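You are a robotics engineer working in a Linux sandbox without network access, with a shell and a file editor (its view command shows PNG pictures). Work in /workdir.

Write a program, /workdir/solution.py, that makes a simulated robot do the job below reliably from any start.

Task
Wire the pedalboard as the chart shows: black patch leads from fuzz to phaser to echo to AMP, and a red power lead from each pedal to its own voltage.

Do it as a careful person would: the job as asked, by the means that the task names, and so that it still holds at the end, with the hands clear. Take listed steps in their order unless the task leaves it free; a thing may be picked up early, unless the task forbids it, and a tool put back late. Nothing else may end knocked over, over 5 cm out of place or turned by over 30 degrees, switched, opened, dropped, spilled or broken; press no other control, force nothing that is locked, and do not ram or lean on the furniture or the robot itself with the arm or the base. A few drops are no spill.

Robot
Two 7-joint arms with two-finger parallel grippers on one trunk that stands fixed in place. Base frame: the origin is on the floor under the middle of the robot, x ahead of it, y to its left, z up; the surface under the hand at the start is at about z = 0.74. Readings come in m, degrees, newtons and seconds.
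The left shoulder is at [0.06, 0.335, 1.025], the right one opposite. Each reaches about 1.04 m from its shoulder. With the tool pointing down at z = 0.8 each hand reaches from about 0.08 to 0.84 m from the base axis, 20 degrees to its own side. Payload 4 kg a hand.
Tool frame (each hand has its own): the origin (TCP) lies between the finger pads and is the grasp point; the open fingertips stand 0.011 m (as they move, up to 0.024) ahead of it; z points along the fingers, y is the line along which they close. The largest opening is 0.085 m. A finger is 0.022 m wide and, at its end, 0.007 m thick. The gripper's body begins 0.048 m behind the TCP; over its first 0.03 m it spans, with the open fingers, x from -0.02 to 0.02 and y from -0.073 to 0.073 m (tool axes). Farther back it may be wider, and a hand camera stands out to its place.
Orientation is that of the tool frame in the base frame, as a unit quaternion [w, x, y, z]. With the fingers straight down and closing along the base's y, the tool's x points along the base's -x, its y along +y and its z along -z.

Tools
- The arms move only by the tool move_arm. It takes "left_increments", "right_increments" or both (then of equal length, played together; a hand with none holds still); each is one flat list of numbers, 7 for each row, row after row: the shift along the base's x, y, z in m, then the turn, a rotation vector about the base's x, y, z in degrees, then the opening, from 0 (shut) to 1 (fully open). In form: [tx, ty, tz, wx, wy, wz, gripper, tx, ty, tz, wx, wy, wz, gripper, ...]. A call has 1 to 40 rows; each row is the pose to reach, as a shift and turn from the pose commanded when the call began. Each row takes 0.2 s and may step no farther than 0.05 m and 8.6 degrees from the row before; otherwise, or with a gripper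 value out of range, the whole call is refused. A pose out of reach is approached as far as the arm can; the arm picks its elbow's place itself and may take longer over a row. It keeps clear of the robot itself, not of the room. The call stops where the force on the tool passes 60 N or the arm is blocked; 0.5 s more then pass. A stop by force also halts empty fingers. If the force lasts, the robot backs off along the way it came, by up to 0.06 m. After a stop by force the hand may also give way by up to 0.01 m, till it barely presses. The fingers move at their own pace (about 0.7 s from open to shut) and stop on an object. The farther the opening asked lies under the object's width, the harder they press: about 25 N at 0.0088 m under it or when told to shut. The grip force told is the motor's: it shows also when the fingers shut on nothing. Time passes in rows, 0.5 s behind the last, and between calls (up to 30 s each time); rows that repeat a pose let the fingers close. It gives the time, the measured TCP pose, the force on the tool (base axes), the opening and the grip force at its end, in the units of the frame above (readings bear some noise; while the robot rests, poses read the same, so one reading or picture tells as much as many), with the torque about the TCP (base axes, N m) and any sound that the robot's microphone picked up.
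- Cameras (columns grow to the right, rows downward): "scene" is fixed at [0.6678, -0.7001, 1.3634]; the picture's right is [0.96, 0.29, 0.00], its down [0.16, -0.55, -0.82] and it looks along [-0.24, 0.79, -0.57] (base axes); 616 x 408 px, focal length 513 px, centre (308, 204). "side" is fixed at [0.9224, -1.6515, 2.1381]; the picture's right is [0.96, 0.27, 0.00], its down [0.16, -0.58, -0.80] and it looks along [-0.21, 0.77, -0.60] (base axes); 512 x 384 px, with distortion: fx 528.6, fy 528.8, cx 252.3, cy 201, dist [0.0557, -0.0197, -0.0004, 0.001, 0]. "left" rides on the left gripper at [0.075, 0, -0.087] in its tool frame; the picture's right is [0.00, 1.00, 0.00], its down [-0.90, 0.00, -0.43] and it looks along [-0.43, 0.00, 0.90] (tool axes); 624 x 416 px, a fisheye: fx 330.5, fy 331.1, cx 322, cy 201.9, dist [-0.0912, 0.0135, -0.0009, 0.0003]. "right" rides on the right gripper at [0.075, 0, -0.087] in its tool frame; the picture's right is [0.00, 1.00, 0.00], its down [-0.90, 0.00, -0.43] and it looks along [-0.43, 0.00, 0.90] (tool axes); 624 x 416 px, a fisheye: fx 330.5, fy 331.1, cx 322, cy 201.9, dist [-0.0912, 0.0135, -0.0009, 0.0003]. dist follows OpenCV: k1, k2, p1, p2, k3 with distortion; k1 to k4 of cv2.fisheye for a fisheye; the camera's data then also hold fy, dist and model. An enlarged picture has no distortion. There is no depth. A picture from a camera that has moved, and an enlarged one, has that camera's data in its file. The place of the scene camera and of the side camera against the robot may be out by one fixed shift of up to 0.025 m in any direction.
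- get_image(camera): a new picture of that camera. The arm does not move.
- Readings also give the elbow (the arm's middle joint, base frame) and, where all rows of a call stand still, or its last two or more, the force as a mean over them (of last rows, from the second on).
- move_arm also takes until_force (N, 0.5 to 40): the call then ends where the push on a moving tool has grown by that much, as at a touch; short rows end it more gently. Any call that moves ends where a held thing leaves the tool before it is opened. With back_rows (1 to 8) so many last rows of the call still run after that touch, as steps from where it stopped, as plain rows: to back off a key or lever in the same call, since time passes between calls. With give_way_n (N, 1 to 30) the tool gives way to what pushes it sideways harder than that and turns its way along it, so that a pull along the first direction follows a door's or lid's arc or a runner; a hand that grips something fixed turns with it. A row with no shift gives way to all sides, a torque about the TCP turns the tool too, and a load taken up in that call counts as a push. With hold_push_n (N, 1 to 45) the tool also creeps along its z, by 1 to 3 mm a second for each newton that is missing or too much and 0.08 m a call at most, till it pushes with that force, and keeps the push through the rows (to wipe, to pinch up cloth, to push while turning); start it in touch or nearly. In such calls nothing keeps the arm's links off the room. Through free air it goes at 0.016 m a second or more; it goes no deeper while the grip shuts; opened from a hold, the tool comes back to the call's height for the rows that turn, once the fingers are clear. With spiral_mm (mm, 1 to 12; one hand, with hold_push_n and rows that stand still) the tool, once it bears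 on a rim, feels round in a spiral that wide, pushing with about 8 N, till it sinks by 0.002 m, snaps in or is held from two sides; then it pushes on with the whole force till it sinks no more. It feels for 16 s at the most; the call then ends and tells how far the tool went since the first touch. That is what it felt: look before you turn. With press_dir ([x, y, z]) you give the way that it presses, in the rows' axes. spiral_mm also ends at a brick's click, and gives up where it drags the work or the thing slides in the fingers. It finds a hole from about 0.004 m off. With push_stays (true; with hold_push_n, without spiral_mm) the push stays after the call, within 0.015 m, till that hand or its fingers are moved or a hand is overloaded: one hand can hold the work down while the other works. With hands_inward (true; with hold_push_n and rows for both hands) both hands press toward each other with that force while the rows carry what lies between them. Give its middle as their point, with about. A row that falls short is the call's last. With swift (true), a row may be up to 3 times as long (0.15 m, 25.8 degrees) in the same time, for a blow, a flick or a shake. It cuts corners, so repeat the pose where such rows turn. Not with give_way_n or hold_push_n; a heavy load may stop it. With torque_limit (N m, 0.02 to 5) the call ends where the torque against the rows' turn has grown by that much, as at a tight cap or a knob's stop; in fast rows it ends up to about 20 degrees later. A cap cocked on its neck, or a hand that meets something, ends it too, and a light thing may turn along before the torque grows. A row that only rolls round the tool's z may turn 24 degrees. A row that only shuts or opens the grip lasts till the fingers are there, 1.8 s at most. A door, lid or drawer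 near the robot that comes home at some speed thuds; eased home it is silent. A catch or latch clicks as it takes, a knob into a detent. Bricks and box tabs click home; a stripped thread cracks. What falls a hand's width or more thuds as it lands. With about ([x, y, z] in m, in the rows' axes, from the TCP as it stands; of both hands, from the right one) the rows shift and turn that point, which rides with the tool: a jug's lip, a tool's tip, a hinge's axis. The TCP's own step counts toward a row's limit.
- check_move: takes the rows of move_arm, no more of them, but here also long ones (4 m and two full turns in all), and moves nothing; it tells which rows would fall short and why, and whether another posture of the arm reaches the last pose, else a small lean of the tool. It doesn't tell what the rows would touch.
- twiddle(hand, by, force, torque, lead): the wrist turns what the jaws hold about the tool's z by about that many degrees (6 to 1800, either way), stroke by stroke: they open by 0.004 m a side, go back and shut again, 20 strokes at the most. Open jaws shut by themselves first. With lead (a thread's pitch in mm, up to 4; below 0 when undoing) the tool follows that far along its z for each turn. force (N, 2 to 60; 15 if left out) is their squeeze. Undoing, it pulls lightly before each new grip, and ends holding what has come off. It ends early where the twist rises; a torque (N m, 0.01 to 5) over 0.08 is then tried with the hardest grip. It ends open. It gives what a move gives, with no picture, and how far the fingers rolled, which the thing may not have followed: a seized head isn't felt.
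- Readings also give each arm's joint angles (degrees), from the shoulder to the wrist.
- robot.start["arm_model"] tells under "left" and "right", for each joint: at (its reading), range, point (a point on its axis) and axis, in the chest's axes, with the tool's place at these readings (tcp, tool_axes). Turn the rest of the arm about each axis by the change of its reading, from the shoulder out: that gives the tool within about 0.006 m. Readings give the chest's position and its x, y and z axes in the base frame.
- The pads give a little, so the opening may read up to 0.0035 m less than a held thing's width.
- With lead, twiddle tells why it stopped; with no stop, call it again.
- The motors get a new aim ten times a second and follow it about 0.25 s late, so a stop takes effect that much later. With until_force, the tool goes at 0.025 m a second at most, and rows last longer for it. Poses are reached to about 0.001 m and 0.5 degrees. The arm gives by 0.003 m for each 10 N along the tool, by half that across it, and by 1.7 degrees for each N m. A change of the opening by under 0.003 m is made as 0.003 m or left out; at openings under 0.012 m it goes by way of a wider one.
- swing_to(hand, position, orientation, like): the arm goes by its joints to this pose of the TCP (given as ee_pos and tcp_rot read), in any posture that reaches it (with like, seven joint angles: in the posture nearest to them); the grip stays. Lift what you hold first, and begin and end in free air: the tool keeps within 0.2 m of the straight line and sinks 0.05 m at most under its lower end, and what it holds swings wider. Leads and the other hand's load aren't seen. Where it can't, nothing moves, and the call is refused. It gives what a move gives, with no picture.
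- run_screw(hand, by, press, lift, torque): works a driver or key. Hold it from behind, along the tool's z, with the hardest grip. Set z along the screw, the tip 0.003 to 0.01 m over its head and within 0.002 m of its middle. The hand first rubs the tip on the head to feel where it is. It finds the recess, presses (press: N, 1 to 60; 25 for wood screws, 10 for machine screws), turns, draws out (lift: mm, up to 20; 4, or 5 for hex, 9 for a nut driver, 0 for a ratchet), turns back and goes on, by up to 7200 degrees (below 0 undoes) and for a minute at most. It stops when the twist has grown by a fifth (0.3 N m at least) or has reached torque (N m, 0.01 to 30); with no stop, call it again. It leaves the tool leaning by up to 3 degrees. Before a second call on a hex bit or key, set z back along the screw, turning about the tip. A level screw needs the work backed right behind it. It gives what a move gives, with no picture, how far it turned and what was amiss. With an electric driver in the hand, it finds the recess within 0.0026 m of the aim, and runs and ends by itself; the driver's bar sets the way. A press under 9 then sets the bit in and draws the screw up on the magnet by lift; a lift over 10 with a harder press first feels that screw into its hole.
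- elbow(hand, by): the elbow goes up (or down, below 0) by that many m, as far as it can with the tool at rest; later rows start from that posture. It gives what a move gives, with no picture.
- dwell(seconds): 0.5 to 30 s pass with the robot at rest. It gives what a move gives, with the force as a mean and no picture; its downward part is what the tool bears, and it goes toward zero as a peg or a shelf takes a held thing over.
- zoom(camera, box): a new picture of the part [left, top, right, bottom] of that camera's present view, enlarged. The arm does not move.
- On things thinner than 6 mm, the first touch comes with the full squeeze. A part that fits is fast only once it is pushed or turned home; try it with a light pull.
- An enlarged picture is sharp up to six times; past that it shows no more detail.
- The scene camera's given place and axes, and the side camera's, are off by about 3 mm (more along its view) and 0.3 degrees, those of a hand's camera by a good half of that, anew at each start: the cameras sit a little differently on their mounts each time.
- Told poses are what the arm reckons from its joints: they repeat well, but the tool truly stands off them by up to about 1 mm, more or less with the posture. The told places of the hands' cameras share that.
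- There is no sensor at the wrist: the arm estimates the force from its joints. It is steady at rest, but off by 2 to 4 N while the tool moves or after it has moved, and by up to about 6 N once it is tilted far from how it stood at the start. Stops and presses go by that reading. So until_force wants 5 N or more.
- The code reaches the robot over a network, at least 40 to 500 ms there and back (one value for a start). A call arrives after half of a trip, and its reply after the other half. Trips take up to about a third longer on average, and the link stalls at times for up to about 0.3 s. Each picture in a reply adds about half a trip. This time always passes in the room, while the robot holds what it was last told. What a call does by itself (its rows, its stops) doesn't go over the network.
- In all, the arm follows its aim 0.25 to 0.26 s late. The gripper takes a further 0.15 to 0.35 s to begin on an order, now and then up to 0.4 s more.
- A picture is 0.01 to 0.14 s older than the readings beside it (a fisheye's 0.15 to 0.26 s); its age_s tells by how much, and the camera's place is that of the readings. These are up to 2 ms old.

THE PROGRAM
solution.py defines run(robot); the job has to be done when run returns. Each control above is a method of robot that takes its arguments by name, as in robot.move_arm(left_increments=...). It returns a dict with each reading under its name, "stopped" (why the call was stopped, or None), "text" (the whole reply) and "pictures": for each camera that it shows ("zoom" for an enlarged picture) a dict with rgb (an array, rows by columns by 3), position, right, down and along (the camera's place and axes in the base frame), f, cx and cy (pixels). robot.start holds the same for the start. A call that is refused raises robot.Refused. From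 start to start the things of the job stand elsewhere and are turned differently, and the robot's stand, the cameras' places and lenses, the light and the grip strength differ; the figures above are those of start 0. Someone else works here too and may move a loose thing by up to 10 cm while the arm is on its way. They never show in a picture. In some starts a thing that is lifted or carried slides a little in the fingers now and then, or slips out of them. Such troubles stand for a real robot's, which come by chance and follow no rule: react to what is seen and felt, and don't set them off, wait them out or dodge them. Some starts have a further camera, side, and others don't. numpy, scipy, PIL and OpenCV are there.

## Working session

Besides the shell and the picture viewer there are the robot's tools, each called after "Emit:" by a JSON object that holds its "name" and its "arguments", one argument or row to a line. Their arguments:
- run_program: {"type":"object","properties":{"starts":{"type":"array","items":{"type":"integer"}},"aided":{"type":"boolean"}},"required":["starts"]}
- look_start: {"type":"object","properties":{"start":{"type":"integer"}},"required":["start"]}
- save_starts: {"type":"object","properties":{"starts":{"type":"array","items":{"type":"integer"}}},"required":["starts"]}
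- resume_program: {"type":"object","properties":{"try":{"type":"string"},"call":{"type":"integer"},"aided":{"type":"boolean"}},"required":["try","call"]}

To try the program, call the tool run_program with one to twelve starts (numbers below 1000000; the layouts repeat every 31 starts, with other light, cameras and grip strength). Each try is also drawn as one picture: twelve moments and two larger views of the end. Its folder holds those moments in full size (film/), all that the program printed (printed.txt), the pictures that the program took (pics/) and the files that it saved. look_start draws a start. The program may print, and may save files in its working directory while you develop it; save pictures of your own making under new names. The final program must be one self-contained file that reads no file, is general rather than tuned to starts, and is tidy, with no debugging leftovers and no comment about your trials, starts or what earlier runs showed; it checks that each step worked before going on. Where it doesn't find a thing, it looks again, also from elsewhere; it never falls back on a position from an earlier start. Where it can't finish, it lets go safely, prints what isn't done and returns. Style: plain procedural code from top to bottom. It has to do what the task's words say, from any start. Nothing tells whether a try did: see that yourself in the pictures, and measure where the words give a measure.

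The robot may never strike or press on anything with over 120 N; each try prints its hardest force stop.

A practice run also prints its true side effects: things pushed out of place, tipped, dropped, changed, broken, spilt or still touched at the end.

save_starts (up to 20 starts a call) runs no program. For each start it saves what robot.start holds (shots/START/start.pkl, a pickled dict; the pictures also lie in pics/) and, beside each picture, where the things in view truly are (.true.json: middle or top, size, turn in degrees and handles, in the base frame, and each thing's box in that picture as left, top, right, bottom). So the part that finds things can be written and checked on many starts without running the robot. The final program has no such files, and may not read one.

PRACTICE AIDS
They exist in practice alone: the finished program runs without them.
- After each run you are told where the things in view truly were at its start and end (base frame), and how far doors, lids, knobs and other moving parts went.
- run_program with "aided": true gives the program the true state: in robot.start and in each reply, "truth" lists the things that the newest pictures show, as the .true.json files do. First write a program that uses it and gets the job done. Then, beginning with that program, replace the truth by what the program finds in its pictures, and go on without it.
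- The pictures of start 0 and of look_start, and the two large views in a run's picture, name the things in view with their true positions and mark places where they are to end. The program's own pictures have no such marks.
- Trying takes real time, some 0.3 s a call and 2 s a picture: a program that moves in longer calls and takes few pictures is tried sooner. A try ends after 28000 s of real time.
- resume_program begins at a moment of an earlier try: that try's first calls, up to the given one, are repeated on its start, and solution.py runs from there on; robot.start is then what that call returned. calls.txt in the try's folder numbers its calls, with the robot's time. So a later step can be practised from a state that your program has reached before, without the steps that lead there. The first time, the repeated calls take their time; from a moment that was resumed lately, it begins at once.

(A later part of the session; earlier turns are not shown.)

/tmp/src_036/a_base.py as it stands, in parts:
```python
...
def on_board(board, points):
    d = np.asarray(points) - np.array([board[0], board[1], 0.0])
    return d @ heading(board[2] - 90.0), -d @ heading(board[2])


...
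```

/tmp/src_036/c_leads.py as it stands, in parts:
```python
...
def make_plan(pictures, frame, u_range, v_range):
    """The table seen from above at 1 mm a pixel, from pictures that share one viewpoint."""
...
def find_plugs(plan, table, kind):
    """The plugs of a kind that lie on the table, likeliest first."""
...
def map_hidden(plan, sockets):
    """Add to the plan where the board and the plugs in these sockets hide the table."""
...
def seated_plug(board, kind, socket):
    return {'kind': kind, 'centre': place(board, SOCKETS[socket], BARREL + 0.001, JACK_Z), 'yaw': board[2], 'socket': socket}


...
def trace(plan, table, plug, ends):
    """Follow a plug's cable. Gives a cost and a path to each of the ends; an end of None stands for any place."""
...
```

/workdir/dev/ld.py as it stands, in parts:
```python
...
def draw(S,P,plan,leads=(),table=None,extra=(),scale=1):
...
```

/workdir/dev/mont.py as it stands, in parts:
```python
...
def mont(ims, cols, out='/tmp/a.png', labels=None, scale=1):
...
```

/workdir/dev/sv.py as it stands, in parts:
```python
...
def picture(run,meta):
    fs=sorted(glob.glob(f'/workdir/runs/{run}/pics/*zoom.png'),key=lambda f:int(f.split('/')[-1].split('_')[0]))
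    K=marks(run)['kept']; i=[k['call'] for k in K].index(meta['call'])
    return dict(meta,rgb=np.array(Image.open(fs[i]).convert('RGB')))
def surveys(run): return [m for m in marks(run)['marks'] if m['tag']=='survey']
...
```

View /tmp/a.png

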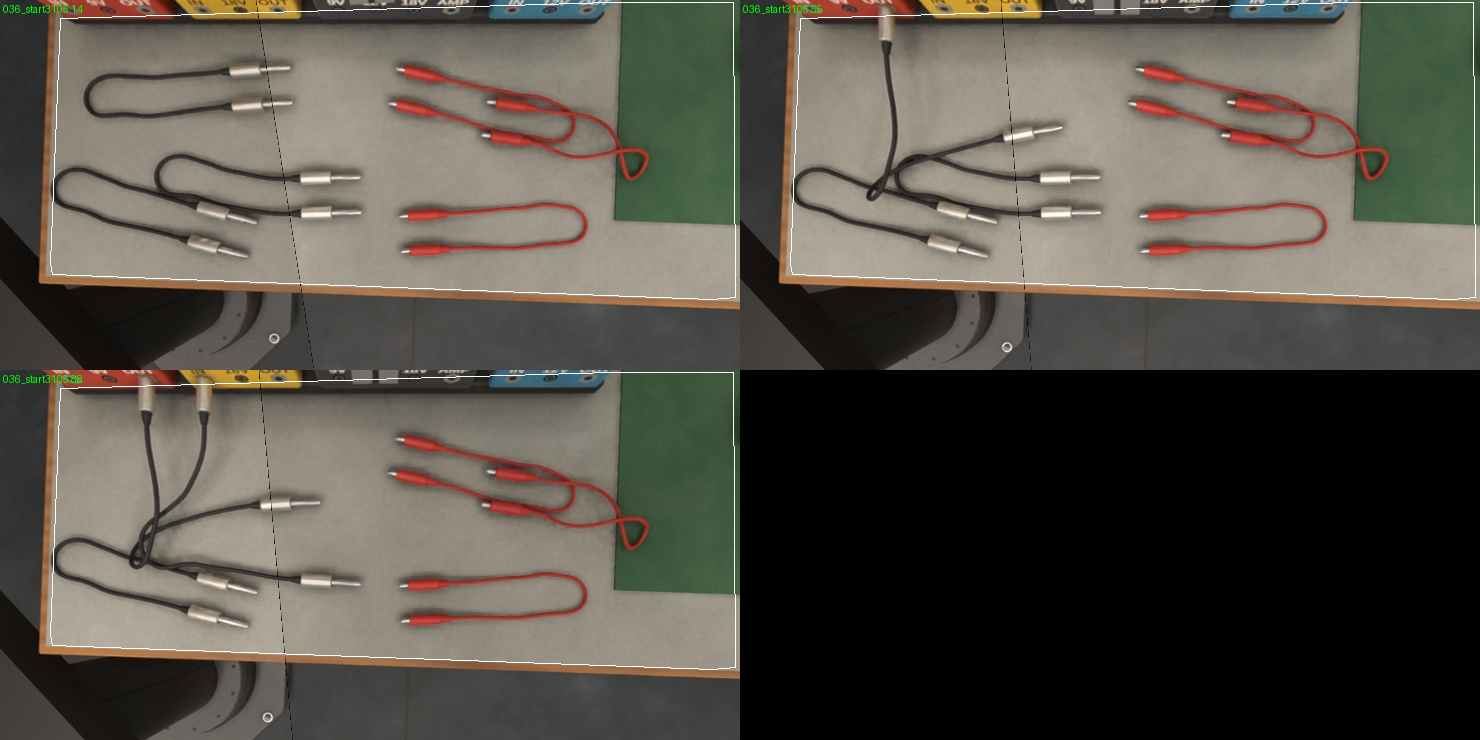

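```bash
cd /workdir/dev; cat dry.py; cat costs.py; grep -n "leads \[" ../runs/036_start3105/printed.txt 2>/dev/null | head -5; ls ..; cat ds.py
```

```text
"""dry run of next_step on stored surveys: dry.py RUN call [RUN call ...]; draws the chosen action"""
from ds import *
S=lib(); ims=[]; lab=[]
np.set_printoptions(suppress=True, precision=3, legacy='1.25')
act={}
S.take_turn=lambda *a:None; S.can_follow=lambda *a:True
S.connect=lambda r,j,g:(act.update(g=g),'home')[1]
S.take=lambda r,g:act.update(g=g)
S.now['clock']=0
S.log=lambda *a:print('  ',*a) if a[0] not in ('leads','SEATED') or 'leads' in sys.argv else None
for a in sys.argv[1:]:
    if 'start' in a: run=a; continue
    if a=='leads': continue
    a,_,att=a.partition(':')
    m=min(surveys(run),key=lambda m:abs(m['call']-int(a))); P=[picture(run,p) for p in m['pics']]; b=m['board']
    plan=S.make_plan(P,b,(-0.1,0.64),(-0.03,0.34)); job=dict(board=b,table=m['table'],failed=[],seated=m['seated'],earlier=m['earlier'],stuck={},mates=m.get('mates',{}))
    k,i=[(k,i) for k in S.WIRING for i in range(3) if len(m['seated'][k][i])<2][0]
    print(run,m['call'],k,i); t=time.time(); act.clear(); S.next_step(None,job,plan,k,i,int(att or 0)); print('   %.1f s'%(time.time()-t))
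    im=draw(S,P,plan); g=act.get('g'); px=lambda X:tuple(int(x) for x in S.plan_pixels(plan,np.array([X]))[::-1,0])
    if g:
        cv2.circle(im,px(g['point'] if 'bed' in g else g['plug']['centre']),7,(255,0,255),2)
        if 'bed' in g: cv2.line(im,px(g['bed']-0.015*S.heading(g['bed_yaw'])),px(g['bed']+0.015*S.heading(g['bed_yaw'])),(0,120,255),9); cv2.line(im,px(g['bed']),px(g['bed']+0.028*S.heading(g['bed_yaw'])),(0,120,255),3)
        if 'landing' in g:
            c,y=g['landing']; cv2.line(im,px(c-0.015*S.heading(y)),px(c+0.015*S.heading(y)),(0,200,0),9); cv2.line(im,px(c),px(c+0.04*S.heading(y)),(0,200,0),3); cv2.line(im,px(c),px(c-0.15*S.heading(y)),(0,200,0),1)
        if 'socket' in g: cv2.circle(im,px(S.place(b,S.SOCKETS[g['socket']],0.01,S.JACK_Z)),6,(0,255,0),2)
    ims.append(im[:330,40:680]); lab.append(f'{run} {m["call"]}')
mont(ims,3,labels=lab,scale=0.8)
from ds import *
S=lib(); S.log=lambda *a:None
run=sys.argv[1]; m=min(surveys(run),key=lambda m:abs(m['call']-int(sys.argv[2]))); P=[picture(run,p) for p in m['pics']]; b=m['board']
plan=S.make_plan(P,b,(-0.1,0.64),(-0.03,0.34)); job=dict(board=b,table=m['table'],failed=[],seated=m['seated'],earlier=m['earlier'],stuck={},mates=m.get('mates',{}))
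k,i=[(k,i) for k in S.WIRING for i in range(3) if len(m['seated'][k][i])<2][0]
found=S.read_table(job,plan); so=S.WIRING[k][i]
for lead in S.loose(found[k][0]):
    g=[g for o in (so,so[::-1]) for g in S.first_end_grips(job,plan,lead,*o)]
    print([e and np.int32(np.array(S.on_board(b,e['centre']))*1000).tolist() for e in lead['ends']], sorted((round(x['cost'],1),x['hand'],x['socket']) for x in g)[:3])
__pycache__
dev
pics
runs
shots
solution.py
src
start0
"""dataset of surveys: plan + true loose patch plug centres"""
from sv import *
def each(runs,step=1):
    for run in runs:
        try: ms=surveys(run)
        except Exception: continue
        for m in ms[::step]:
            yield run,m,[picture(run,p) for p in m['pics']]
def true_plugs(m,kind):
    T=[t for p in m['pics'] for t in (p['truth'] or []) if t['name']==kind+' plug']; out=[]
    for t in T:
        c=np.array(t['centre'])
        if not any(np.linalg.norm(c-o)<.003 for o in out): out.append(c)
    return out
```

```bash
cd /workdir/dev; cat sv.py; ls ../runs | awk -F_ '{print $1}' | sort | uniq -c; python dry.py 036_start3105 14 55 88 leads
```

```text
"""sv.py run call [call...] : draw surveys with the current finder"""
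from ld import *
import pickle,time
def marks(run): return pickle.load(open(f'/workdir/runs/{run}/marks.pkl','rb'))
def picture(run,meta):
    fs=sorted(glob.glob(f'/workdir/runs/{run}/pics/*zoom.png'),key=lambda f:int(f.split('/')[-1].split('_')[0]))
    K=marks(run)['kept']; i=[k['call'] for k in K].index(meta['call'])
    return dict(meta,rgb=np.array(Image.open(fs[i]).convert('RGB')))
def surveys(run): return [m for m in marks(run)['marks'] if m['tag']=='survey']
def desc(S,b,leads): return [(round(float(l['cost']),1), [e and (e.get('socket') or (*np.int32(np.array(S.on_board(b, e['centre'])) * 1000).tolist(), int(S.wrap(e['yaw'] - b[2])), round(float(e['score']), 2))) for e in l['ends']]) for l in leads]
if __name__=='__main__':
    S=lib(); ims=[];lab=[]; raw='raw' in sys.argv
    for a in sys.argv[1:]:
        if a=='raw': continue
        if 'start' in a: run=a; continue
        m=min(surveys(run),key=lambda m:abs(m['call']-int(a))); P=[picture(run,p) for p in m['pics']]; b=m['board']
        plan=S.make_plan(P,b,(-0.1,0.64),(-0.03,0.34)); tab=m['table'] or S.table_outline(plan); L=[]; S.map_hidden(plan,[s for k in S.PLUGS for l in m['seated'][k] for s in l])
        if not raw:
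          for k in S.PLUGS:
            l,mg=S.find_leads(plan,tab,k,S.find_plugs(plan,tab,k),m['seated'][k],m['earlier'][k],m.get('mates',{})); L+=l; print(run,m['call'],k,desc(S,b,l),round(mg,1))
        ims.append(draw(S,P,plan,L,tab)); lab.append(f'{run} {m["call"]}')
    mont(ims,2,labels=lab)
      1 003
      1 004
      1 005
      1 006
      1 007
      1 008
      1 009
     12 010
      4 011
      1 012
      1 013
      1 014
      1 015
      1 016
      1 017
      1 018
      8 019
      1 020
      1 021
      1 022
      1 023
      4 024
      1 025
      4 026
      1 027
      1 028
      1 029
      4 030
      4 031
      1 032
      6 033
     12 034
     12 035
     12 036
036_start3105 14 patch 0
   leads [(-17.0, [(216, 182, -89, 0.98), (215, 148, -91, 0.95)]), (-16.0, [(147, 76, -89, 0.87), (144, 41, -88, 0.86)]), (-12.1, [(103, 214, -107, 0.94), (112, 180, -108, 0.74)])] 50.0
   try right FUZZ OUT [147  76] (8, 0) 0 gap 0.024 retreat 0.0 -0.9 (array([220,  89], dtype=int32), -90, 0.0)
   SEATED FUZZ OUT 0
   10.4 s
036_start3105 55 patch 0
   leads [(3.9, ['FUZZ OUT', (215, 148, -91, 0.93)]), (-14.1, [(104, 213, -106, 0.96), (113, 180, -107, 0.72)]), (-14.3, [(179, 105, -81, 0.92), (216, 183, -91, 0.94)])] 13.1
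   try right PHASER IN [215 148] (8, 0) 0 gap 0.024 retreat 0.0 0.1 False
   SEATED PHASER IN 0
   9.3 s
036_start3105 88 patch 1
   leads [(8.7, ['FUZZ OUT', 'PHASER IN']), (-16.9, [(175, 104, -87, 0.93), (216, 181, -97, 0.99)]), (-20.0, [(112, 180, -107, 0.85), (104, 214, -108, 0.96)])] 50.0
   WAY
   SHIFT right [408 107] [132.   0.   0.] 0.004 to [216 145] 85 8.3
   10.0 s
```

```bash
cd /workdir/dev; cat > pc.py <<'EOF'
from ds import *
S=lib(); S.log=lambda *a:None
run=sys.argv[1]; m=min(surveys(run),key=lambda m:abs(m['call']-int(sys.argv[2]))); P=[picture(run,p) for p in m['pics']]; b=m['board']
plan=S.make_plan(P,b,(-0.1,0.64),(-0.03,0.34)); tab=m['table']; S.map_hidden(plan,[s for k in S.PLUGS for l in m['seated'][k] for s in l])
k=sys.argv[3] if len(sys.argv)>3 else 'patch'
pl=S.find_plugs(plan,tab,k); uv=lambda c:np.int32(np.array(S.on_board(b,c))*1000).tolist()
print([uv(p['centre']) for p in pl]); print('earlier',[[uv(c) for c in e] for e in m['earlier'][k]], {s:uv(c) for s,c in m['mates'].items()})
L=[]
for so in m['seated'][k]:
    if len(so)==1:
        e=S.seated_plug(b,k,so[0]); T=S.trace(plan,tab,e,pl+[None]); print(so,[(round(c,1),len(p)*5-5) for c,p in T])
        L+=[dict(ends=[e,p],path=t[1],cost=t[0]) for p,t in zip(pl,T) if t[0]<25]
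for p in pl: print(uv(p['centre']),[(round(c,1),len(q)*5-5) for c,q in S.trace(plan,tab,p,pl+[None])])
mont([draw(S,P,plan,[l],tab)[:300,:420] for l in L],2,scale=1.6)
EOF
python pc.py 036_start3105 55; grep -n "CABLE\b" ../src/a_base.py
```

```text
[[104, 213], [216, 183], [215, 148], [179, 105], [113, 180], [-49, 142], [57, 124]]
earlier [[[216, 182], [215, 148]], [[147, 76], [144, 41]], [[103, 214], [112, 180]]] {'FUZZ OUT': [219, 89]}
['FUZZ OUT'] [(np.float64(20.7), 355), (np.float64(5.2), 285), (np.float64(10.1), 320), (30.0, 285), (30.0, 350), (np.float64(24.7), 255), (30.0, 355), (np.float64(3.8), 300)]
[104, 213] [(np.float64(21.5), 320), (30.0, 355), (30.0, 355), (30.0, 355), (np.float64(2.4), 300), (30.0, 245), (np.float64(7.3), 290), (np.float64(2.3), 300)]
[216, 183] [(30.0, 245), (np.float64(22.4), 250), (np.float64(3.4), 300), (np.float64(5.0), 295), (np.float64(18.5), 255), (np.float64(10.8), 280), (30.0, 245), (np.float64(2.5), 300)]
[215, 148] [(np.float64(11.3), 275), (np.float64(3.2), 300), (30.0, 325), (30.0, 280), (np.float64(17.2), 260), (np.float64(13.4), 300), (np.float64(14.8), 265), (np.float64(3.2), 300)]
[179, 105] [(np.float64(29.0), 355), (np.float64(4.7), 290), (30.0, 315), (30.0, 245), (30.0, 350), (np.float64(24.0), 260), (30.0, 355), (np.float64(4.3), 300)]
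[113, 180] [(np.float64(2.5), 300), (30.0, 245), (np.float64(29.6), 245), (30.0, 245), (np.float64(12.4), 320), (30.0, 255), (np.float64(11.4), 310), (np.float64(2.4), 300)]
[-49, 142] [(np.float64(17.3), 335), (np.float64(6.3), 290), (np.float64(7.8), 295), (np.float64(11.3), 290), (30.0, 245), (30.0, 330), (np.float64(19.3), 265), (np.float64(6.3), 295)]
[57, 124] [(np.float64(7.3), 290), (30.0, 355), (30.0, 355), (30.0, 355), (np.float64(16.1), 300), (np.float64(28.9), 250), (np.float64(23.4), 280), (np.float64(6.6), 285)]
32:BARREL, TAIL, CABLE = 0.015, 0.025, 0.30
```

View /tmp/a.png

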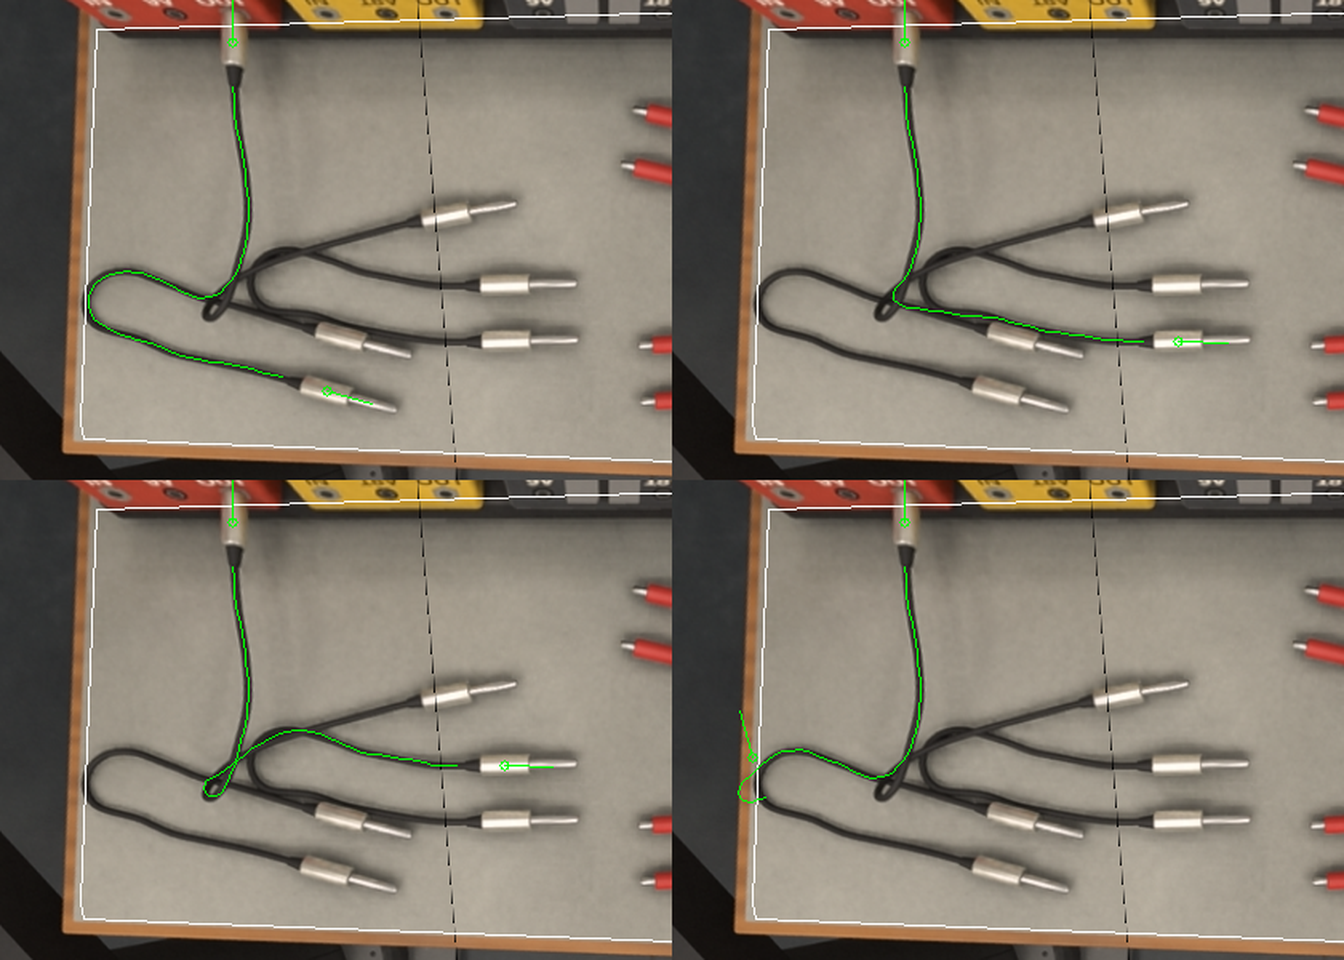

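```bash
cd /workdir; cat src/a_base.py; cat dev/build.sh; cat dev/debug.py
```

```text
"""Wire the pedalboard: three black patch leads, then three red power leads."""
import itertools

import cv2
import numpy as np
from scipy import ndimage, optimize, spatial
from scipy.spatial.transform import Rotation

UP = np.array([0.0, 0.0, 1.0])
TABLE = 0.74
JACK_Z = TABLE + 0.046
BOX_Z = (TABLE + 0.030, TABLE + 0.070)

# The board's frame: u runs along the sockets from FUZZ IN, v points out of their face.
PEDALS = (0.034, 0.154, 0.434)
SOCKETS = {
    'FUZZ 9V': 0.034, 'FUZZ OUT': 0.068,
    'PHASER IN': 0.120, 'PHASER 18V': 0.154, 'PHASER OUT': 0.188,
    'SUPPLY 9V': 0.243, 'SUPPLY 12V': 0.277, 'SUPPLY 18V': 0.311, 'AMP': 0.345,
    'ECHO IN': 0.400, 'ECHO 12V': 0.434, 'ECHO OUT': 0.468,
}
WIRING = {
    'patch': (('FUZZ OUT', 'PHASER IN'), ('PHASER OUT', 'ECHO IN'), ('ECHO OUT', 'AMP')),
    'power': (('FUZZ 9V', 'SUPPLY 9V'), ('PHASER 18V', 'SUPPLY 18V'), ('ECHO 12V', 'SUPPLY 12V')),
}

# A plug is placed by the middle of its 30 mm barrel; its cable begins TAIL behind that.
# When a lead is held up by one plug, the other's tip is droop behind it and hang below it;
# the hand lays that plug flat by going back by sweep as it comes down.
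PLUGS = {'patch': {'radius': 0.0065, 'tip': 0.045, 'cable': 0.0045, 'droop': 0.070, 'hang': 0.355, 'sweep': 0.12},
         'power': {'radius': 0.0055, 'tip': 0.0245, 'cable': 0.0032, 'droop': 0.055, 'hang': 0.335, 'sweep': 0.19}}
BARREL, TAIL, CABLE = 0.015, 0.025, 0.30

SHOULDER = {'left': np.array([0.06, 0.335, 1.025]), 'right': np.array([0.06, -0.335, 1.025])}
PARKED = {'left': np.array([0.22, 0.62, 1.14]), 'right': np.array([0.30, -0.68, 1.14])}
UPPER_ARM, FOREARM, HAND, ELBOW = 0.421, 0.314, 0.3095, 1.35
CAMERA = np.array([0.075, 0.0, -0.087])
OPENING, FINGERTIP = 0.085, 0.024
PAD_SIDE, PAD_REAR, PAD_WIDTH = 0.011, -0.0132, 0.01137
HOVER, CARRY, HOIST, STAND_OFF = 0.065, 0.024, 0.41, 0.062
SNAG = 11.0
TILTS = [(pitch, 0) for pitch in (0, 15, -15, 30)] + [(0, roll) for roll in (9, -9, 15, -15, 20, -20)]

now = {'snapped': False, 'tangled': False}
lenses = {}


# ---------------------------------------------------------------- geometry

def heading(angle):
    a = np.radians(angle)
    return np.stack([np.cos(a), np.sin(a), np.zeros_like(a)], -1)


def bearing(d):
    return np.degrees(np.arctan2(d[..., 1], d[..., 0]))


def wrap(angle):
    return (angle + 180.0) % 360.0 - 180.0


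def ramp(x, low, high):
    return np.clip((x - low) / (high - low), 0.0, 1.0)


def place(board, u, v, z):
    """Base-frame points for board coordinates; a board is (x, y, yaw)."""
    u, v, z = (np.asarray(a, float)[..., None] for a in (u, v, z))
    return np.array([board[0], board[1], 0.0]) + u * heading(board[2] - 90.0) - v * heading(board[2]) + z * UP


def on_board(board, points):
    d = np.asarray(points) - np.array([board[0], board[1], 0.0])
    return d @ heading(board[2] - 90.0), -d @ heading(board[2])


def attitude(yaw, pitch=0.0, roll=0.0):
    """Tool axes: fingers down, camera behind the heading, fingertips pitched ahead and rolled about it."""
    return Rotation.from_euler('ZXY', [yaw, roll, -pitch], degrees=True).as_matrix() @ np.diag([-1.0, 1.0, -1.0])


def project(picture, points):
    d = np.asarray(points, float) - np.asarray(picture['position'])
    x, y, z = (d @ np.asarray(picture[axis]) for axis in ('right', 'down', 'along'))
    if picture.get('model') == 'fisheye':
        r = np.hypot(x, y) + 1e-12
        t = np.arctan2(r, z)
        scale = t * np.polyval([*picture['dist'][::-1], 1.0], t * t) / r
    else:
        scale = 1.0 / np.maximum(z, 1e-6)
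        if picture.get('dist') is not None:
            k1, k2 = picture['dist'][:2]
            scale = scale * np.polyval([k2, k1, 1.0], np.minimum((x * x + y * y) * scale ** 2, 2.0))
    return np.stack([picture['f'] * x * scale + picture['cx'],
                     picture.get('fy', picture['f']) * y * scale + picture['cy']], -1)


def sample(picture, image, points, outside=0.0):
    """An image's values where a grid of points shows in the picture."""
    pixels = np.float32(np.clip(project(picture, points), -1e4, 1e4))
    return cv2.remap(image, pixels[..., 0], pixels[..., 1], cv2.INTER_LINEAR, borderValue=(outside,) * 4)


# ---------------------------------------------------------------- moving

def note(reply):
    now.update(reply, snapped=now['snapped'] or 'heard: snap' in reply.get('text', ''))
    return reply


def tool_pose(hand):
    w, x, y, z = now[hand + '_tcp_rot']
    return np.array(now[hand + '_ee_pos']), Rotation.from_quat([x, y, z, w]).as_matrix()


def tool_angles(hand):
    yaw, roll, pitch = Rotation.from_matrix(tool_pose(hand)[1] @ np.diag([-1.0, 1.0, -1.0])).as_euler('ZXY', degrees=True)
    return np.array([yaw, -pitch, roll])


def reach_margin(hand, position, axes):
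    """How far (m) the wrist is inside the arm's working range; negative outside it."""
    d = position - HAND * axes[:, 2] - SHOULDER[hand]
    span = np.linalg.norm(d)
    margin = min(0.728 - span, span - 0.248)
    if margin < 0:
        return margin
    lift = UP - d * d[2] / span ** 2
    bend = np.arccos((span ** 2 + FOREARM ** 2 - UPPER_ARM ** 2) / (2 * span * FOREARM))
    forearm = np.cos(bend) * d / span - np.sin(bend) * lift / np.linalg.norm(lift)
    return min(margin, 0.004 * (115.0 - np.degrees(np.arccos(np.clip(forearm @ axes[:, 2], -1, 1)))))


def middle_yaw(hand, position):
    return bearing(position - SHOULDER[hand]) + (20.0 if hand == 'right' else -20.0)


def wound_yaw(hand, position, yaw):
    """The yaw, counted so that turning to it keeps the last joint away from its stop."""
    middle = middle_yaw(hand, position)
    return middle + wrap(yaw - middle)


def rows_to(hand, poses, gap):
    position, axes = tool_pose(hand)
    rows = []
    for p, angles in poses:
        turn = Rotation.from_matrix(attitude(*angles) @ axes.T).as_rotvec(degrees=True)
        rows += [*(p - position), *turn, min(gap / OPENING, 1.0)]
    return {hand + '_increments': [float(x) for x in rows]}


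def route(hand, stops, step, turn):
    """Poses in small steps from where the hand is through the stops, each a position and three angles."""
    position, angles = tool_pose(hand)[0], tool_angles(hand)
    angles[0] = wound_yaw(hand, position, angles[0])
    poses = []
    for goal, goal_angles in stops:
        goal_angles = np.array([wound_yaw(hand, goal, goal_angles[0]), *goal_angles[1:]])
        count = int(max(np.linalg.norm(goal - position) / step, np.linalg.norm(goal_angles - angles) / turn)) + 1
        for t in np.arange(1, count + 1) / count:
            poses.append((position + t * (goal - position), angles + t * (goal_angles - angles)))
        position, angles = goal, goal_angles
    return poses


def go(robot, hand, stops, gap, step=0.04, turn=8.0, settle=1, **options):
    """Move through the stops; tell whether the hand arrived."""
    poses = route(hand, stops, step, turn)
    poses += poses[-1:] * settle
    laden = gap == 0.0 and bool(options)
    while poses:
        rows = 4 if laden and now[hand + '_elbow'][2] > ELBOW - 0.03 else 10
        part, poses = poses[:rows], poses[rows:]
        reply = note(robot.move_arm(**rows_to(hand, part, gap), **options))
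        if reply['stopped'] or np.linalg.norm(tool_pose(hand)[0] - part[-1][0]) > 0.006:
            log('go failed', hand, part[-1], tool_pose(hand)[0], now[hand + '_joint angles'], brief(reply))  #D
            return False
        # An upright upper arm would make the shoulder spin, so a hand that is high up has its elbow held out.
        if laden and now[hand + '_elbow'][2] > ELBOW + 0.035 and part[-1][0][2] > TABLE + 0.15:
            note(robot.elbow(hand=hand, by=float(ELBOW - now[hand + '_elbow'][2])))
            log('elbow', now[hand + '_joint angles'])  #D
    return True


def nudge(robot, hand, shift, gap, rows=1, turn=np.zeros(3)):
    """Shift and turn the aim from where it was last commanded, as is needed in contact."""
    flat = [float(x) for k in range(1, rows + 1) for x in (*(shift * k / rows), *(turn * k / rows), gap / OPENING)]
    return note(robot.move_arm(**{hand + '_increments': flat}))


def set_gap(robot, hand, gap):
    return nudge(robot, hand, np.zeros(3), gap, rows=3)


def can_follow(robot, hand, stops):
    poses = route(hand, stops, 0.12, 35.0)[:40]
    reply = robot.check_move(**rows_to(hand, poses, 0.03))
    if 'fall short' in reply['text']: log('check_move', reply['text'][:400])  #D
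    return 'fall short' not in reply['text']


def well_posed(hand):
    joints = now[hand + '_joint angles']
    return abs(joints[0]) < 100 and joints[1] > 0 and -100 < joints[2] < 5 and joints[5] < 0


def take_posture(robot, hand):
    """Have the elbow up and the wrist mirrored, so that the hand turns freely both ways from straight ahead."""
    if well_posed(hand):
        return
    position = tool_pose(hand)[0]
    raised = SHOULDER[hand] + 0.40 * heading(bearing(position - SHOULDER[hand])) + 0.13 * UP
    go(robot, hand, [(position * [1, 1, 0] + 1.08 * UP, tool_angles(hand)), (raised, (0, 0, 0))], 0.0, settle=0)
    side = np.sign(SHOULDER[hand][1])
    for x, y, swivel in ((0.46, 0.20, -55), (0.50, 0.22, -65), (0.44, 0.14, -45), (0.42, 0.24, -80)):
        pose = dict(hand=hand, position=[x, side * y, 1.15], orientation=[0, 0, 1, 0])
        for postures in (['mirrored'], ['plain', 'mirrored']):
            try:
                for posture in postures:
                    wrist = [-157, -90, -35] if posture == 'mirrored' else [23, 90, 145]
                    note(robot.swing_to(like=[-20, 25, swivel, 70] + wrist, **pose))
            except robot.Refused:
                log('swing refused', hand, x, postures)  #D
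                continue
            log('POSTURE', hand, now[hand + '_joint angles'])  #D
            if well_posed(hand):
                return


def mount(hand, picture):
    """A hand camera's place and axes in its tool frame."""
    position, axes = tool_pose(hand)
    found = {axis: np.asarray(picture[axis]) @ axes for axis in ('right', 'down', 'along')}
    return dict(picture, position=(picture['position'] - position) @ axes, fix=np.zeros(3), **found)


def zoom_on(robot, hand, points):
    """An enlarged picture of the part of the hand camera's view that holds the points."""
    position, axes = tool_pose(hand)
    lens = lenses[hand]
    pixels = project(lens, (np.asarray(points) - position) @ axes)
    size = np.array(lens['rgb'].shape[1::-1])
    side = np.clip(np.ptp(pixels, axis=0).max(), 110, size.min())
    corner = np.clip((pixels.min(0) + pixels.max(0) - side) / 2, 0, size - side)
    picture = note(robot.zoom(camera=hand, box=[int(x) for x in (*corner, *(corner + side))]))['pictures']['zoom']
    return keep(dict(picture, position=picture['position'] + axes @ lens['fix']), hand)  #D
    return dict(picture, position=picture['position'] + axes @ lens['fix'])


def true_camera(robot, hand):
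    """Correct the camera's place by how it sees the side of the shut fingers' pads: their width and rear edge."""
    set_gap(robot, hand, 0.0)
    position, axes = tool_pose(hand)
    z, y = np.mgrid[-0.022:0.004:0.00005, -0.014:0.014:0.000025]
    grid = position + np.dstack([np.full_like(z, PAD_SIDE), y, z]) @ axes.T
    picture = zoom_on(robot, hand, grid[[0, 0, -1, -1], [0, -1, 0, -1]])
    face = sample(picture, np.float32(picture['rgb']).mean(2), grid, np.nan)
    across = np.nan_to_num(ndimage.gaussian_filter1d(face[-200:].mean(0), 6, order=1))
    sides = np.outer(np.maximum(across, 0), np.maximum(-across, 0)) * (abs(y[0] - y[0, :, None] - PAD_WIDTH) < 0.0015)
    left, right = np.unravel_index(sides.argmax(), sides.shape)
    if np.sqrt(sides.max()) > 0.02 * np.nanmean(face):
        along = np.nan_to_num(ndimage.gaussian_filter1d(face[:, left + 20:right - 20].mean(1), 3, order=1))
        seen = np.array([PAD_SIDE, y[0, [left, right]].mean(), z[along.argmax(), 0]])
        scale = PAD_WIDTH / (y[0, right] - y[0, left])
        fix = [PAD_SIDE, 0.0, PAD_REAR] - CAMERA - scale * (seen - CAMERA)
        if np.linalg.norm(fix) < 0.012:
            lenses[hand]['fix'] = fix
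        log('camera', hand, fix, round(scale, 3), np.sqrt(sides.max()) / np.nanmean(face))  #D

#!/bin/bash
# build.sh [final]
cd /workdir
if [ "$1" = final ]; then cat src/*.py | grep -v '#D$' > solution.py; else cat src/*.py dev/debug.py > solution.py; fi
python3 -m py_compile solution.py && wc -l solution.py

import pickle, copy, traceback, time
_marks = []; _n = [0]; _kept = []
np.set_printoptions(suppress=True, precision=4, linewidth=200, legacy='1.25')
def log(*a):
    with open('log.txt', 'a') as f: print('[%d]' % _n[0], *a, file=f)
def brief(r):
    return [l[:300] for l in r['text'].split('\n') if l and not any(l.startswith(k) for k in ('left_', 'right_', 'chest', 'clock', 'left j', 'right j'))]
def keep(p, hand):
    _kept.append(dict({k: v for k, v in p.items() if k != 'rgb'}, call=_n[0], hand=hand, tool=tool_pose(hand), gap=now[hand + '_finger_gap'], truth=now.get('truth'))); return p
def mark(tag, **k):
    _marks.append(dict(copy.deepcopy(k), tag=tag, call=_n[0], pics=_kept[-2:] if tag == 'survey' else _kept[-1:]))
    pickle.dump(dict(marks=_marks, kept=_kept, fix={h: lenses[h]['fix'] for h in lenses}), open('marks.pkl', 'wb'))
class _Count:
    def __init__(s, r): s.r = r; s.start = r.start; s.Refused = r.Refused
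    def __getattr__(s, name):
        def f(**k):
            _n[0] += 1
            if _n[0] > 720: raise RuntimeError("call cap")
            r = getattr(s.r, name)(**k)
            extra = [l for l in brief(r) if 'snap' not in l] if name in ('move_arm', 'swing_to') else None
            if extra: log('   !', extra)
            return r
        return f
_run = run
def run(robot):
    log('begin')
    try: _run(_Count(robot))
    except Exception:
        log(traceback.format_exc()); print(traceback.format_exc()[-600:])
    t = open('log.txt').read(); print({k: t.count(k) for k in ('SEATED', 'FAILED', 'SHIFT', 'BOOT', 'PULL', 'STUCK', 'SUSPECT', 'UNSURE', 'NOTHING', 'TANGLE') if k in t}, 'cpu', int(time.process_time()))
```

```bash
cd /workdir; for r in runs/03[3-6]*; do echo -n "$(basename $r):$(grep -c 'carried False' $r/printed.txt) "; done; echo; cd dev; python lg.py '036*' | grep -v start3105 | cut -c1-900
```

```text
033_start33:0 033_start36:0 033_start39:0 033_start40:0 033_start47:0 033_start66:0 034_start1246:0 034_start1251:0 034_start1252:0 034_start1253:0 034_start1255:0 034_start1257:0 034_start1258:0 034_start1259:0 034_start1260:0 034_start1262:0 034_start1263:0 034_start1267:0 035_start2015:0 035_start2016:0 035_start2018:0 035_start2028:0 035_start2035:0 035_start2036:0 035_start2039:0 035_start2040:0 035_start2041:0 035_start2043:0 035_start2044:0 035_start2045:0 036_start3100:0 036_start3103:0 036_start3104:0 036_start3105:0 036_start3107:0 036_start3110:0 036_start3112:0 036_start3114:0 036_start3119:0 036_start3120:0 036_start3121:0 036_start3123:0 
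036_start3100  | 14:FUZZOUT@213,168 | 57:PHASERIN@218,139 | 89:way@218,84/-29>179,127 | 104:ECHOIN@180,124 | 147:PHASEROUT@229,147 | 179:way@343,58/4>192,133 | 195:ECHOOUT@96,223 | 236:AMP@279,198 | 269:FUZZ9V@196,137 | 302:SUPPLY9V@247,152 | 325:SUPPLY18V@348,233 | 357:PHASER18V@195,191 | 381:ECHO12V@315,166 | 410:SUPPLY12V@315,201 

036_start3103  | 14:FUZZOUT@214,84 | 59:PHASERIN@166,124 | 95:PHASEROUT@197,195 | 140:ECHOIN@363,116 | 176:AMP@184,240 | 224:ECHOOUT@442,106 | 257:FUZZ9V@318,79 | 297:SUPPLY9V@176,136 | 324:PHASER18V@346,173 UNSURE[360] | 363:shift@-23,168/90>35,197 | 380:SUPPLY18V@51,225 | 409:ECHO12V@338,247 | 442:SUPPLY12V@253,123 

036_start3104  | 14:FUZZOUT@203,65 | 57:PHASERIN@219,104 | 94:ECHOIN@175,148 | 141:PHASEROUT@238,117 | 176:way@336,61/4>192,133 | 194:AMP@144,218 | 244:ECHOOUT@481,122 | 279:FUZZ9V@197,138 | 322:SUPPLY9V@142,187 | 348:SUPPLY18V@415,208 | 382:PHASER18V@233,162 | 406:shift@325,216/-29>355,173 | 424:ECHO12V@357,172 | 462:SUPPLY12V@286,181 


036_start3107  | 16:FUZZOUT@192,78 | 59:PHASERIN@256,104 | 92:way@380,82/4>300,85 | 108:ECHOIN@127,252 | 151:PHASEROUT@244,105 | 183:way@45,163/40>60,207 | 197:AMP@71,206 | 241:ECHOOUT@462,229 | 276:SUPPLY9V@302,85 | 307:FUZZ9V@101,206 | 330:PHASER18V@207,133 | 361:SUPPLY18V@228,182 | 385:SUPPLY12V@332,178 | 416:ECHO12V@420,199 

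036_start3110  | 14:PHASERIN@162,67 | 65:FUZZOUT@-9,196 | 98:way@362,37/12>489,120 | 117:ECHOIN@184,97 | 166:shift@249,74/-29>188,94 | 183:PHASEROUT@234,94 | 222:way@304,134/4>168,98 | 238:ECHOOUT@196,179 | 286:AMP@412,137 | 324:FUZZ9V@167,102 go!330 high FAILED[331] | 335:FUZZ9V@177,77 | 374:L SUPPLY9V@211,193 | 411:PHASER18V@493,121 | 459:L SUPPLY18V@224,173 | 494:ECHO12V@313,187 | 529:shift@278,137/40>469,184 | 546:SUPPLY12V@472,195 

036_start3112  | 16:FUZZOUT@204,103 | 56:PHASERIN@203,106 | 88:way@319,113/4>168,97 | 104:ECHOIN@213,156 | 146:PHASEROUT@217,173 | 178:AMP@104,209 | 222:ECHOOUT@457,153 | 258:FUZZ9V@371,202 | 291:SUPPLY9V@171,168 | 315:PHASER18V@283,185 | 352:SUPPLY18V@325,169 | 376:way@324,81/12>304,178 | 392:ECHO12V@305,180 | 424:shift@272,161/40>468,177 | 439:SUPPLY12V@470,184 

036_start3114  | 14:FUZZOUT@181,89 | 55:PHASERIN@178,100 | 89:ECHOIN@160,179 | 132:PHASEROUT@252,84 | 164:way@339,74/4>180,133 | 180:ECHOOUT@164,247 go!222 | 226:AMP@321,229 | 262:FUZZ9V@203,133 | 298:SUPPLY9V@156,193 | 323:PHASER18V@258,180 | 355:SUPPLY18V@288,190 | 380:SUPPLY12V@382,215 | 408:ECHO12V@389,206 

036_start3119  | 16:FUZZOUT@214,71 | 58:PHASERIN@228,108 | 91:way@152,85/-29>206,143 | 107:way@351,110/4>264,85 | 123:ECHOIN@205,142 | 166:PHASEROUT@224,140 | 198:way@327,39/4>480,146 | 214:AMP@153,214 | 258:ECHOOUT@423,138 | 290:FUZZ9V@305,227 | 324:SUPPLY9V@170,180 | 348:PHASER18V@318,167 | 383:SUPPLY18V@309,182 | 407:shift@478,145/4>420,195 | 421:ECHO12V@424,194 | 454:SUPPLY12V@347,165 

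036_start3120  | 14:FUZZOUT@125,88 | 57:PHASERIN@254,129 | 90:way@244,70/4>276,171 | 106:PHASEROUT@166,126 | 148:ECHOIN@330,203 | 182:way@389,178/4>324,205 | 198:ECHOOUT@184,190 | 242:AMP@370,172 | 297:FUZZ9V@308,84 | 326:SUPPLY9V@183,178 | 350:PHASER18V@275,173 | 384:SUPPLY18V@232,170 | 407:SUPPLY12V@324,206 | 438:ECHO12V@406,198 

036_start3121  | 14:FUZZOUT@204,95 | 57:PHASERIN@156,107 | 91:PHASEROUT@210,193 | 135:ECHOIN@339,158 | 168:way@331,80/4>324,169 go!176 | 185:way@347,48/12>364,190 | 201:AMP@218,272 | 243:ECHOOUT@455,197 | 277:FUZZ9V@317,274 | 310:SUPPLY9V@220,148 | 335:PHASER18V@365,193 | 366:shift@317,194/40>243,236 | 378:shift@324,183/50>266,224 | 392:SUPPLY18V@252,245 | 418:way@330,135/50>302,181 high | 426:way@402,130/80>468,196 high | 434:way@338,153/70>301,172 | 446:SUPPLY12V@292,173 | 475:ECHO12V@439,197 

036_start3123  | 14:PHASERIN@86,63 | 62:FUZZOUT@26,95 | 94:way@237,106/4>312,171 | 112:PHASEROUT@159,181 | 158:ECHOIN@267,130 | 198:way@344,34/4>288,86(c15) go!208 | 214:AMP@162,212 | 262:ECHOOUT@481,164 | 298:FUZZ9V@307,183 | 338:SUPPLY9V@190,102 | 363:PHASER18V@286,147 | 399:SUPPLY18V@295,143 | 426:ECHO12V@380,209 | 457:SUPPLY12V@355,187 
```

```bash
cd /workdir; for r in runs/03[3-6]*; do n=$(grep -c 'carried False' $r/log.txt); [ $n -gt 0 ] && echo -n "$(basename $r):$n "; done; echo; grep -n 'carried False\|go failed\|survey' runs/036_start3105/log.txt | cut -c1-230 | sed -n '7,50p'
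```

```text
034_start1252:1 035_start2036:1 036_start3105:12 
123:[197] survey [ 0.4075  0.1397 47.0713] 0.64 474.1
131:[211] go failed right (array([ 0.5492, -0.0946,  1.1733]), array([47.0713, 28.    ,  0.    ])) [ 0.5505 -0.0967  1.1785] [-24.5, 44.4, -103.6, 72.5, -125.3, -84.4, -14.5] ['heard: thud', 'stopped in row 4 (right hand): the hel
132:[211] carried False 0.0 [2.7, -0.3, -0.4] [-24.5, 44.4, -103.6, 72.5, -125.3, -84.4, -14.5]
135:[218] survey [ 0.3999  0.1251 49.1257] 0.39 527.0
143:[234] survey [ 0.3991  0.124  49.241 ] 0.67 566.7
151:[247] survey [ 0.3983  0.1244 49.2308] 0.63 601.6
155:[251] go failed right (array([ 0.4329, -0.0327,  0.7656]), array([28.701, 30.   ,  0.   ])) [ 0.4333 -0.0326  0.7703] [12.5, 50.7, -44.1, 129.1, -57.4, -43.7, -126.0] ["stopped in row 6 (right hand): the force on the tool chan
157:[255] survey [ 0.399   0.1235 49.3224] 0.38 625.8
160:[258] survey [ 0.3993  0.1236 49.2881] 0.68 634.2
165:[270] survey [ 0.3993  0.124  49.2399] 0.66 668.4
173:[281] go failed right (array([ 0.4656, -0.0343,  1.154 ]), array([47.6727, 26.1818,  0.    ])) [ 0.4654 -0.0327  1.1182] [-17.5, 37.8, -95.4, 85.3, -130.8, -77.0, -29.7] ["stopped in row 3 (right hand): the force on the tool c
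174:[281] carried False 0.013 [3.1, -1.6, -3.7] [-17.5, 37.8, -95.4, 85.3, -130.8, -77.0, -29.7]
176:[286] go failed right (array([ 0.4692, -0.0287,  0.768 ]), array([32.,  8.,  0.])) [ 0.4698 -0.0285  0.7728] [2.0, 61.3, -61.4, 100.4, -109.8, -55.8, -59.4] ["stopped in row 4 (right hand): the force on the tool changed by as 
178:[291] survey [ 0.3993  0.1242 49.2654] 0.38 731.2
184:[305] survey [ 0.3996  0.1233 49.3264] 0.68 767.5
192:[317] go failed right (array([ 0.456 , -0.1312,  1.1142]), array([40.7828, 22.5455,  0.    ])) [ 0.4564 -0.1283  1.0783] [-36.4, 34.6, -97.8, 97.4, -136.5, -70.4, -30.0] ["stopped in row 3 (right hand): the force on the tool c
193:[317] carried False 0.0133 [4.0, 2.1, -6.2] [-36.4, 34.6, -97.8, 97.4, -136.5, -70.4, -30.0]
195:[328] survey [ 0.3996  0.1231 49.3885] 0.65 828.2
202:[337] go failed right (array([ 0.4557, -0.1337,  1.075 ]), array([41.5755, 18.9091,  0.    ])) [ 0.456  -0.1322  1.0662] [-35.5, 37.6, -98.3, 97.9, -134.8, -71.9, -26.0] ["stopped in row 4 (right hand): the force on the tool c
203:[337] carried False 0.013 [3.3, 0.1, -5.7] [-35.5, 37.6, -98.3, 97.9, -134.8, -71.9, -26.0]
205:[347] survey [ 0.3994  0.1241 49.1201] 0.49 883.3
211:[360] survey [ 0.3997  0.1234 49.3019] 0.68 917.9
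218:[368] go failed right (array([ 0.4498, -0.0937,  1.1128]), array([52.7105, 20.3636,  0.    ])) [ 0.4513 -0.0915  1.0888] [-28.0, 38.6, -97.0, 90.6, -137.4, -76.3, -14.1] ["stopped in row 10 (right hand): the force on the tool 
219:[368] carried False 0.0122 [1.8, 0.1, -7.0] [-28.0, 38.6, -97.0, 90.6, -137.4, -76.3, -14.1]
221:[377] survey [ 0.3991  0.1234 49.332 ] 0.66 974.3
228:[389] go failed right (array([ 0.6823, -0.1951,  1.1739]), array([49.332, 28.   ,  0.   ])) [ 0.6606 -0.188   1.1789] [-24.1, 47.8, -90.9, 51.5, -130.9, -87.4, 11.9] ['heard: thud', 'stopped in row 3 (right hand): the held thi
229:[389] carried False 0.0 [2.3, -1.8, 0.6] [-24.1, 47.8, -90.9, 51.5, -130.9, -87.4, 11.9]
231:[394] survey [ 0.5033  0.1558 33.5956] -0.0 1023.5
233:[400] survey [ 0.3775 -0.0349 62.5569] 0.65 1029.7
236:[403] survey [ 0.3769 -0.0345 62.4949] 0.64 1034.7
243:[419] survey [ 0.3772 -0.0336 62.4066] 0.68 1079.9
261:[449] survey [ 0.3788 -0.0343 63.4518] 0.67 1166.6
281:[479] survey [ 0.3794 -0.0338 63.6506] 0.61 1221.8
288:[495] survey [ 0.3789 -0.0338 63.6378] 0.35 1268.8
299:[503] go failed right (array([ 0.7256, -0.3575,  0.8221]), array([76.5333,  0.    ,  0.    ])) [ 0.6898 -0.398   0.7653] [-26.7, 71.9, -57.1, 59.7, -123.5, -73.2, 21.2] ["stopped in row 2 (right hand): the force on the tool ch
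300:[510] survey [ 0.3786 -0.0351 63.7667] 0.59 1298.8
307:[524] survey [ 0.3788 -0.034  63.7202] 0.61 1335.8
314:[532] go failed right (array([ 0.6314, -0.3461,  1.1143]), array([62.051 , 22.5455,  0.    ])) [ 0.6332 -0.3394  1.0014] [-37.0, 52.1, -73.5, 67.0, -138.3, -81.5, 34.5] ["stopped in row 5 (right hand): the force on the tool ch
315:[532] carried False 0.0108 [2.5, 0.0, -2.7] [-37.0, 52.1, -73.5, 67.0, -138.3, -81.5, 34.5]
317:[540] survey [ 0.3755 -0.0318 60.8557] 0.39 1384.3
324:[548] go failed right (array([ 0.6332, -0.3457,  1.1144]), array([60.6769, 22.5455,  0.    ])) [ 0.6337 -0.3406  1.0451] [-39.4, 50.4, -76.2, 63.3, -142.4, -83.5, 38.8] ["stopped in row 8 (right hand): the force on the tool ch
325:[548] carried False 0.0108 [2.4, 1.2, -7.1] [-39.4, 50.4, -76.2, 63.3, -142.4, -83.5, 38.8]
327:[556] survey [ 0.3607 -0.0261 51.2912] 0.53 1435.6
347:[578] survey [ 0.362  -0.0259 51.3105] 0.61 1474.3
```

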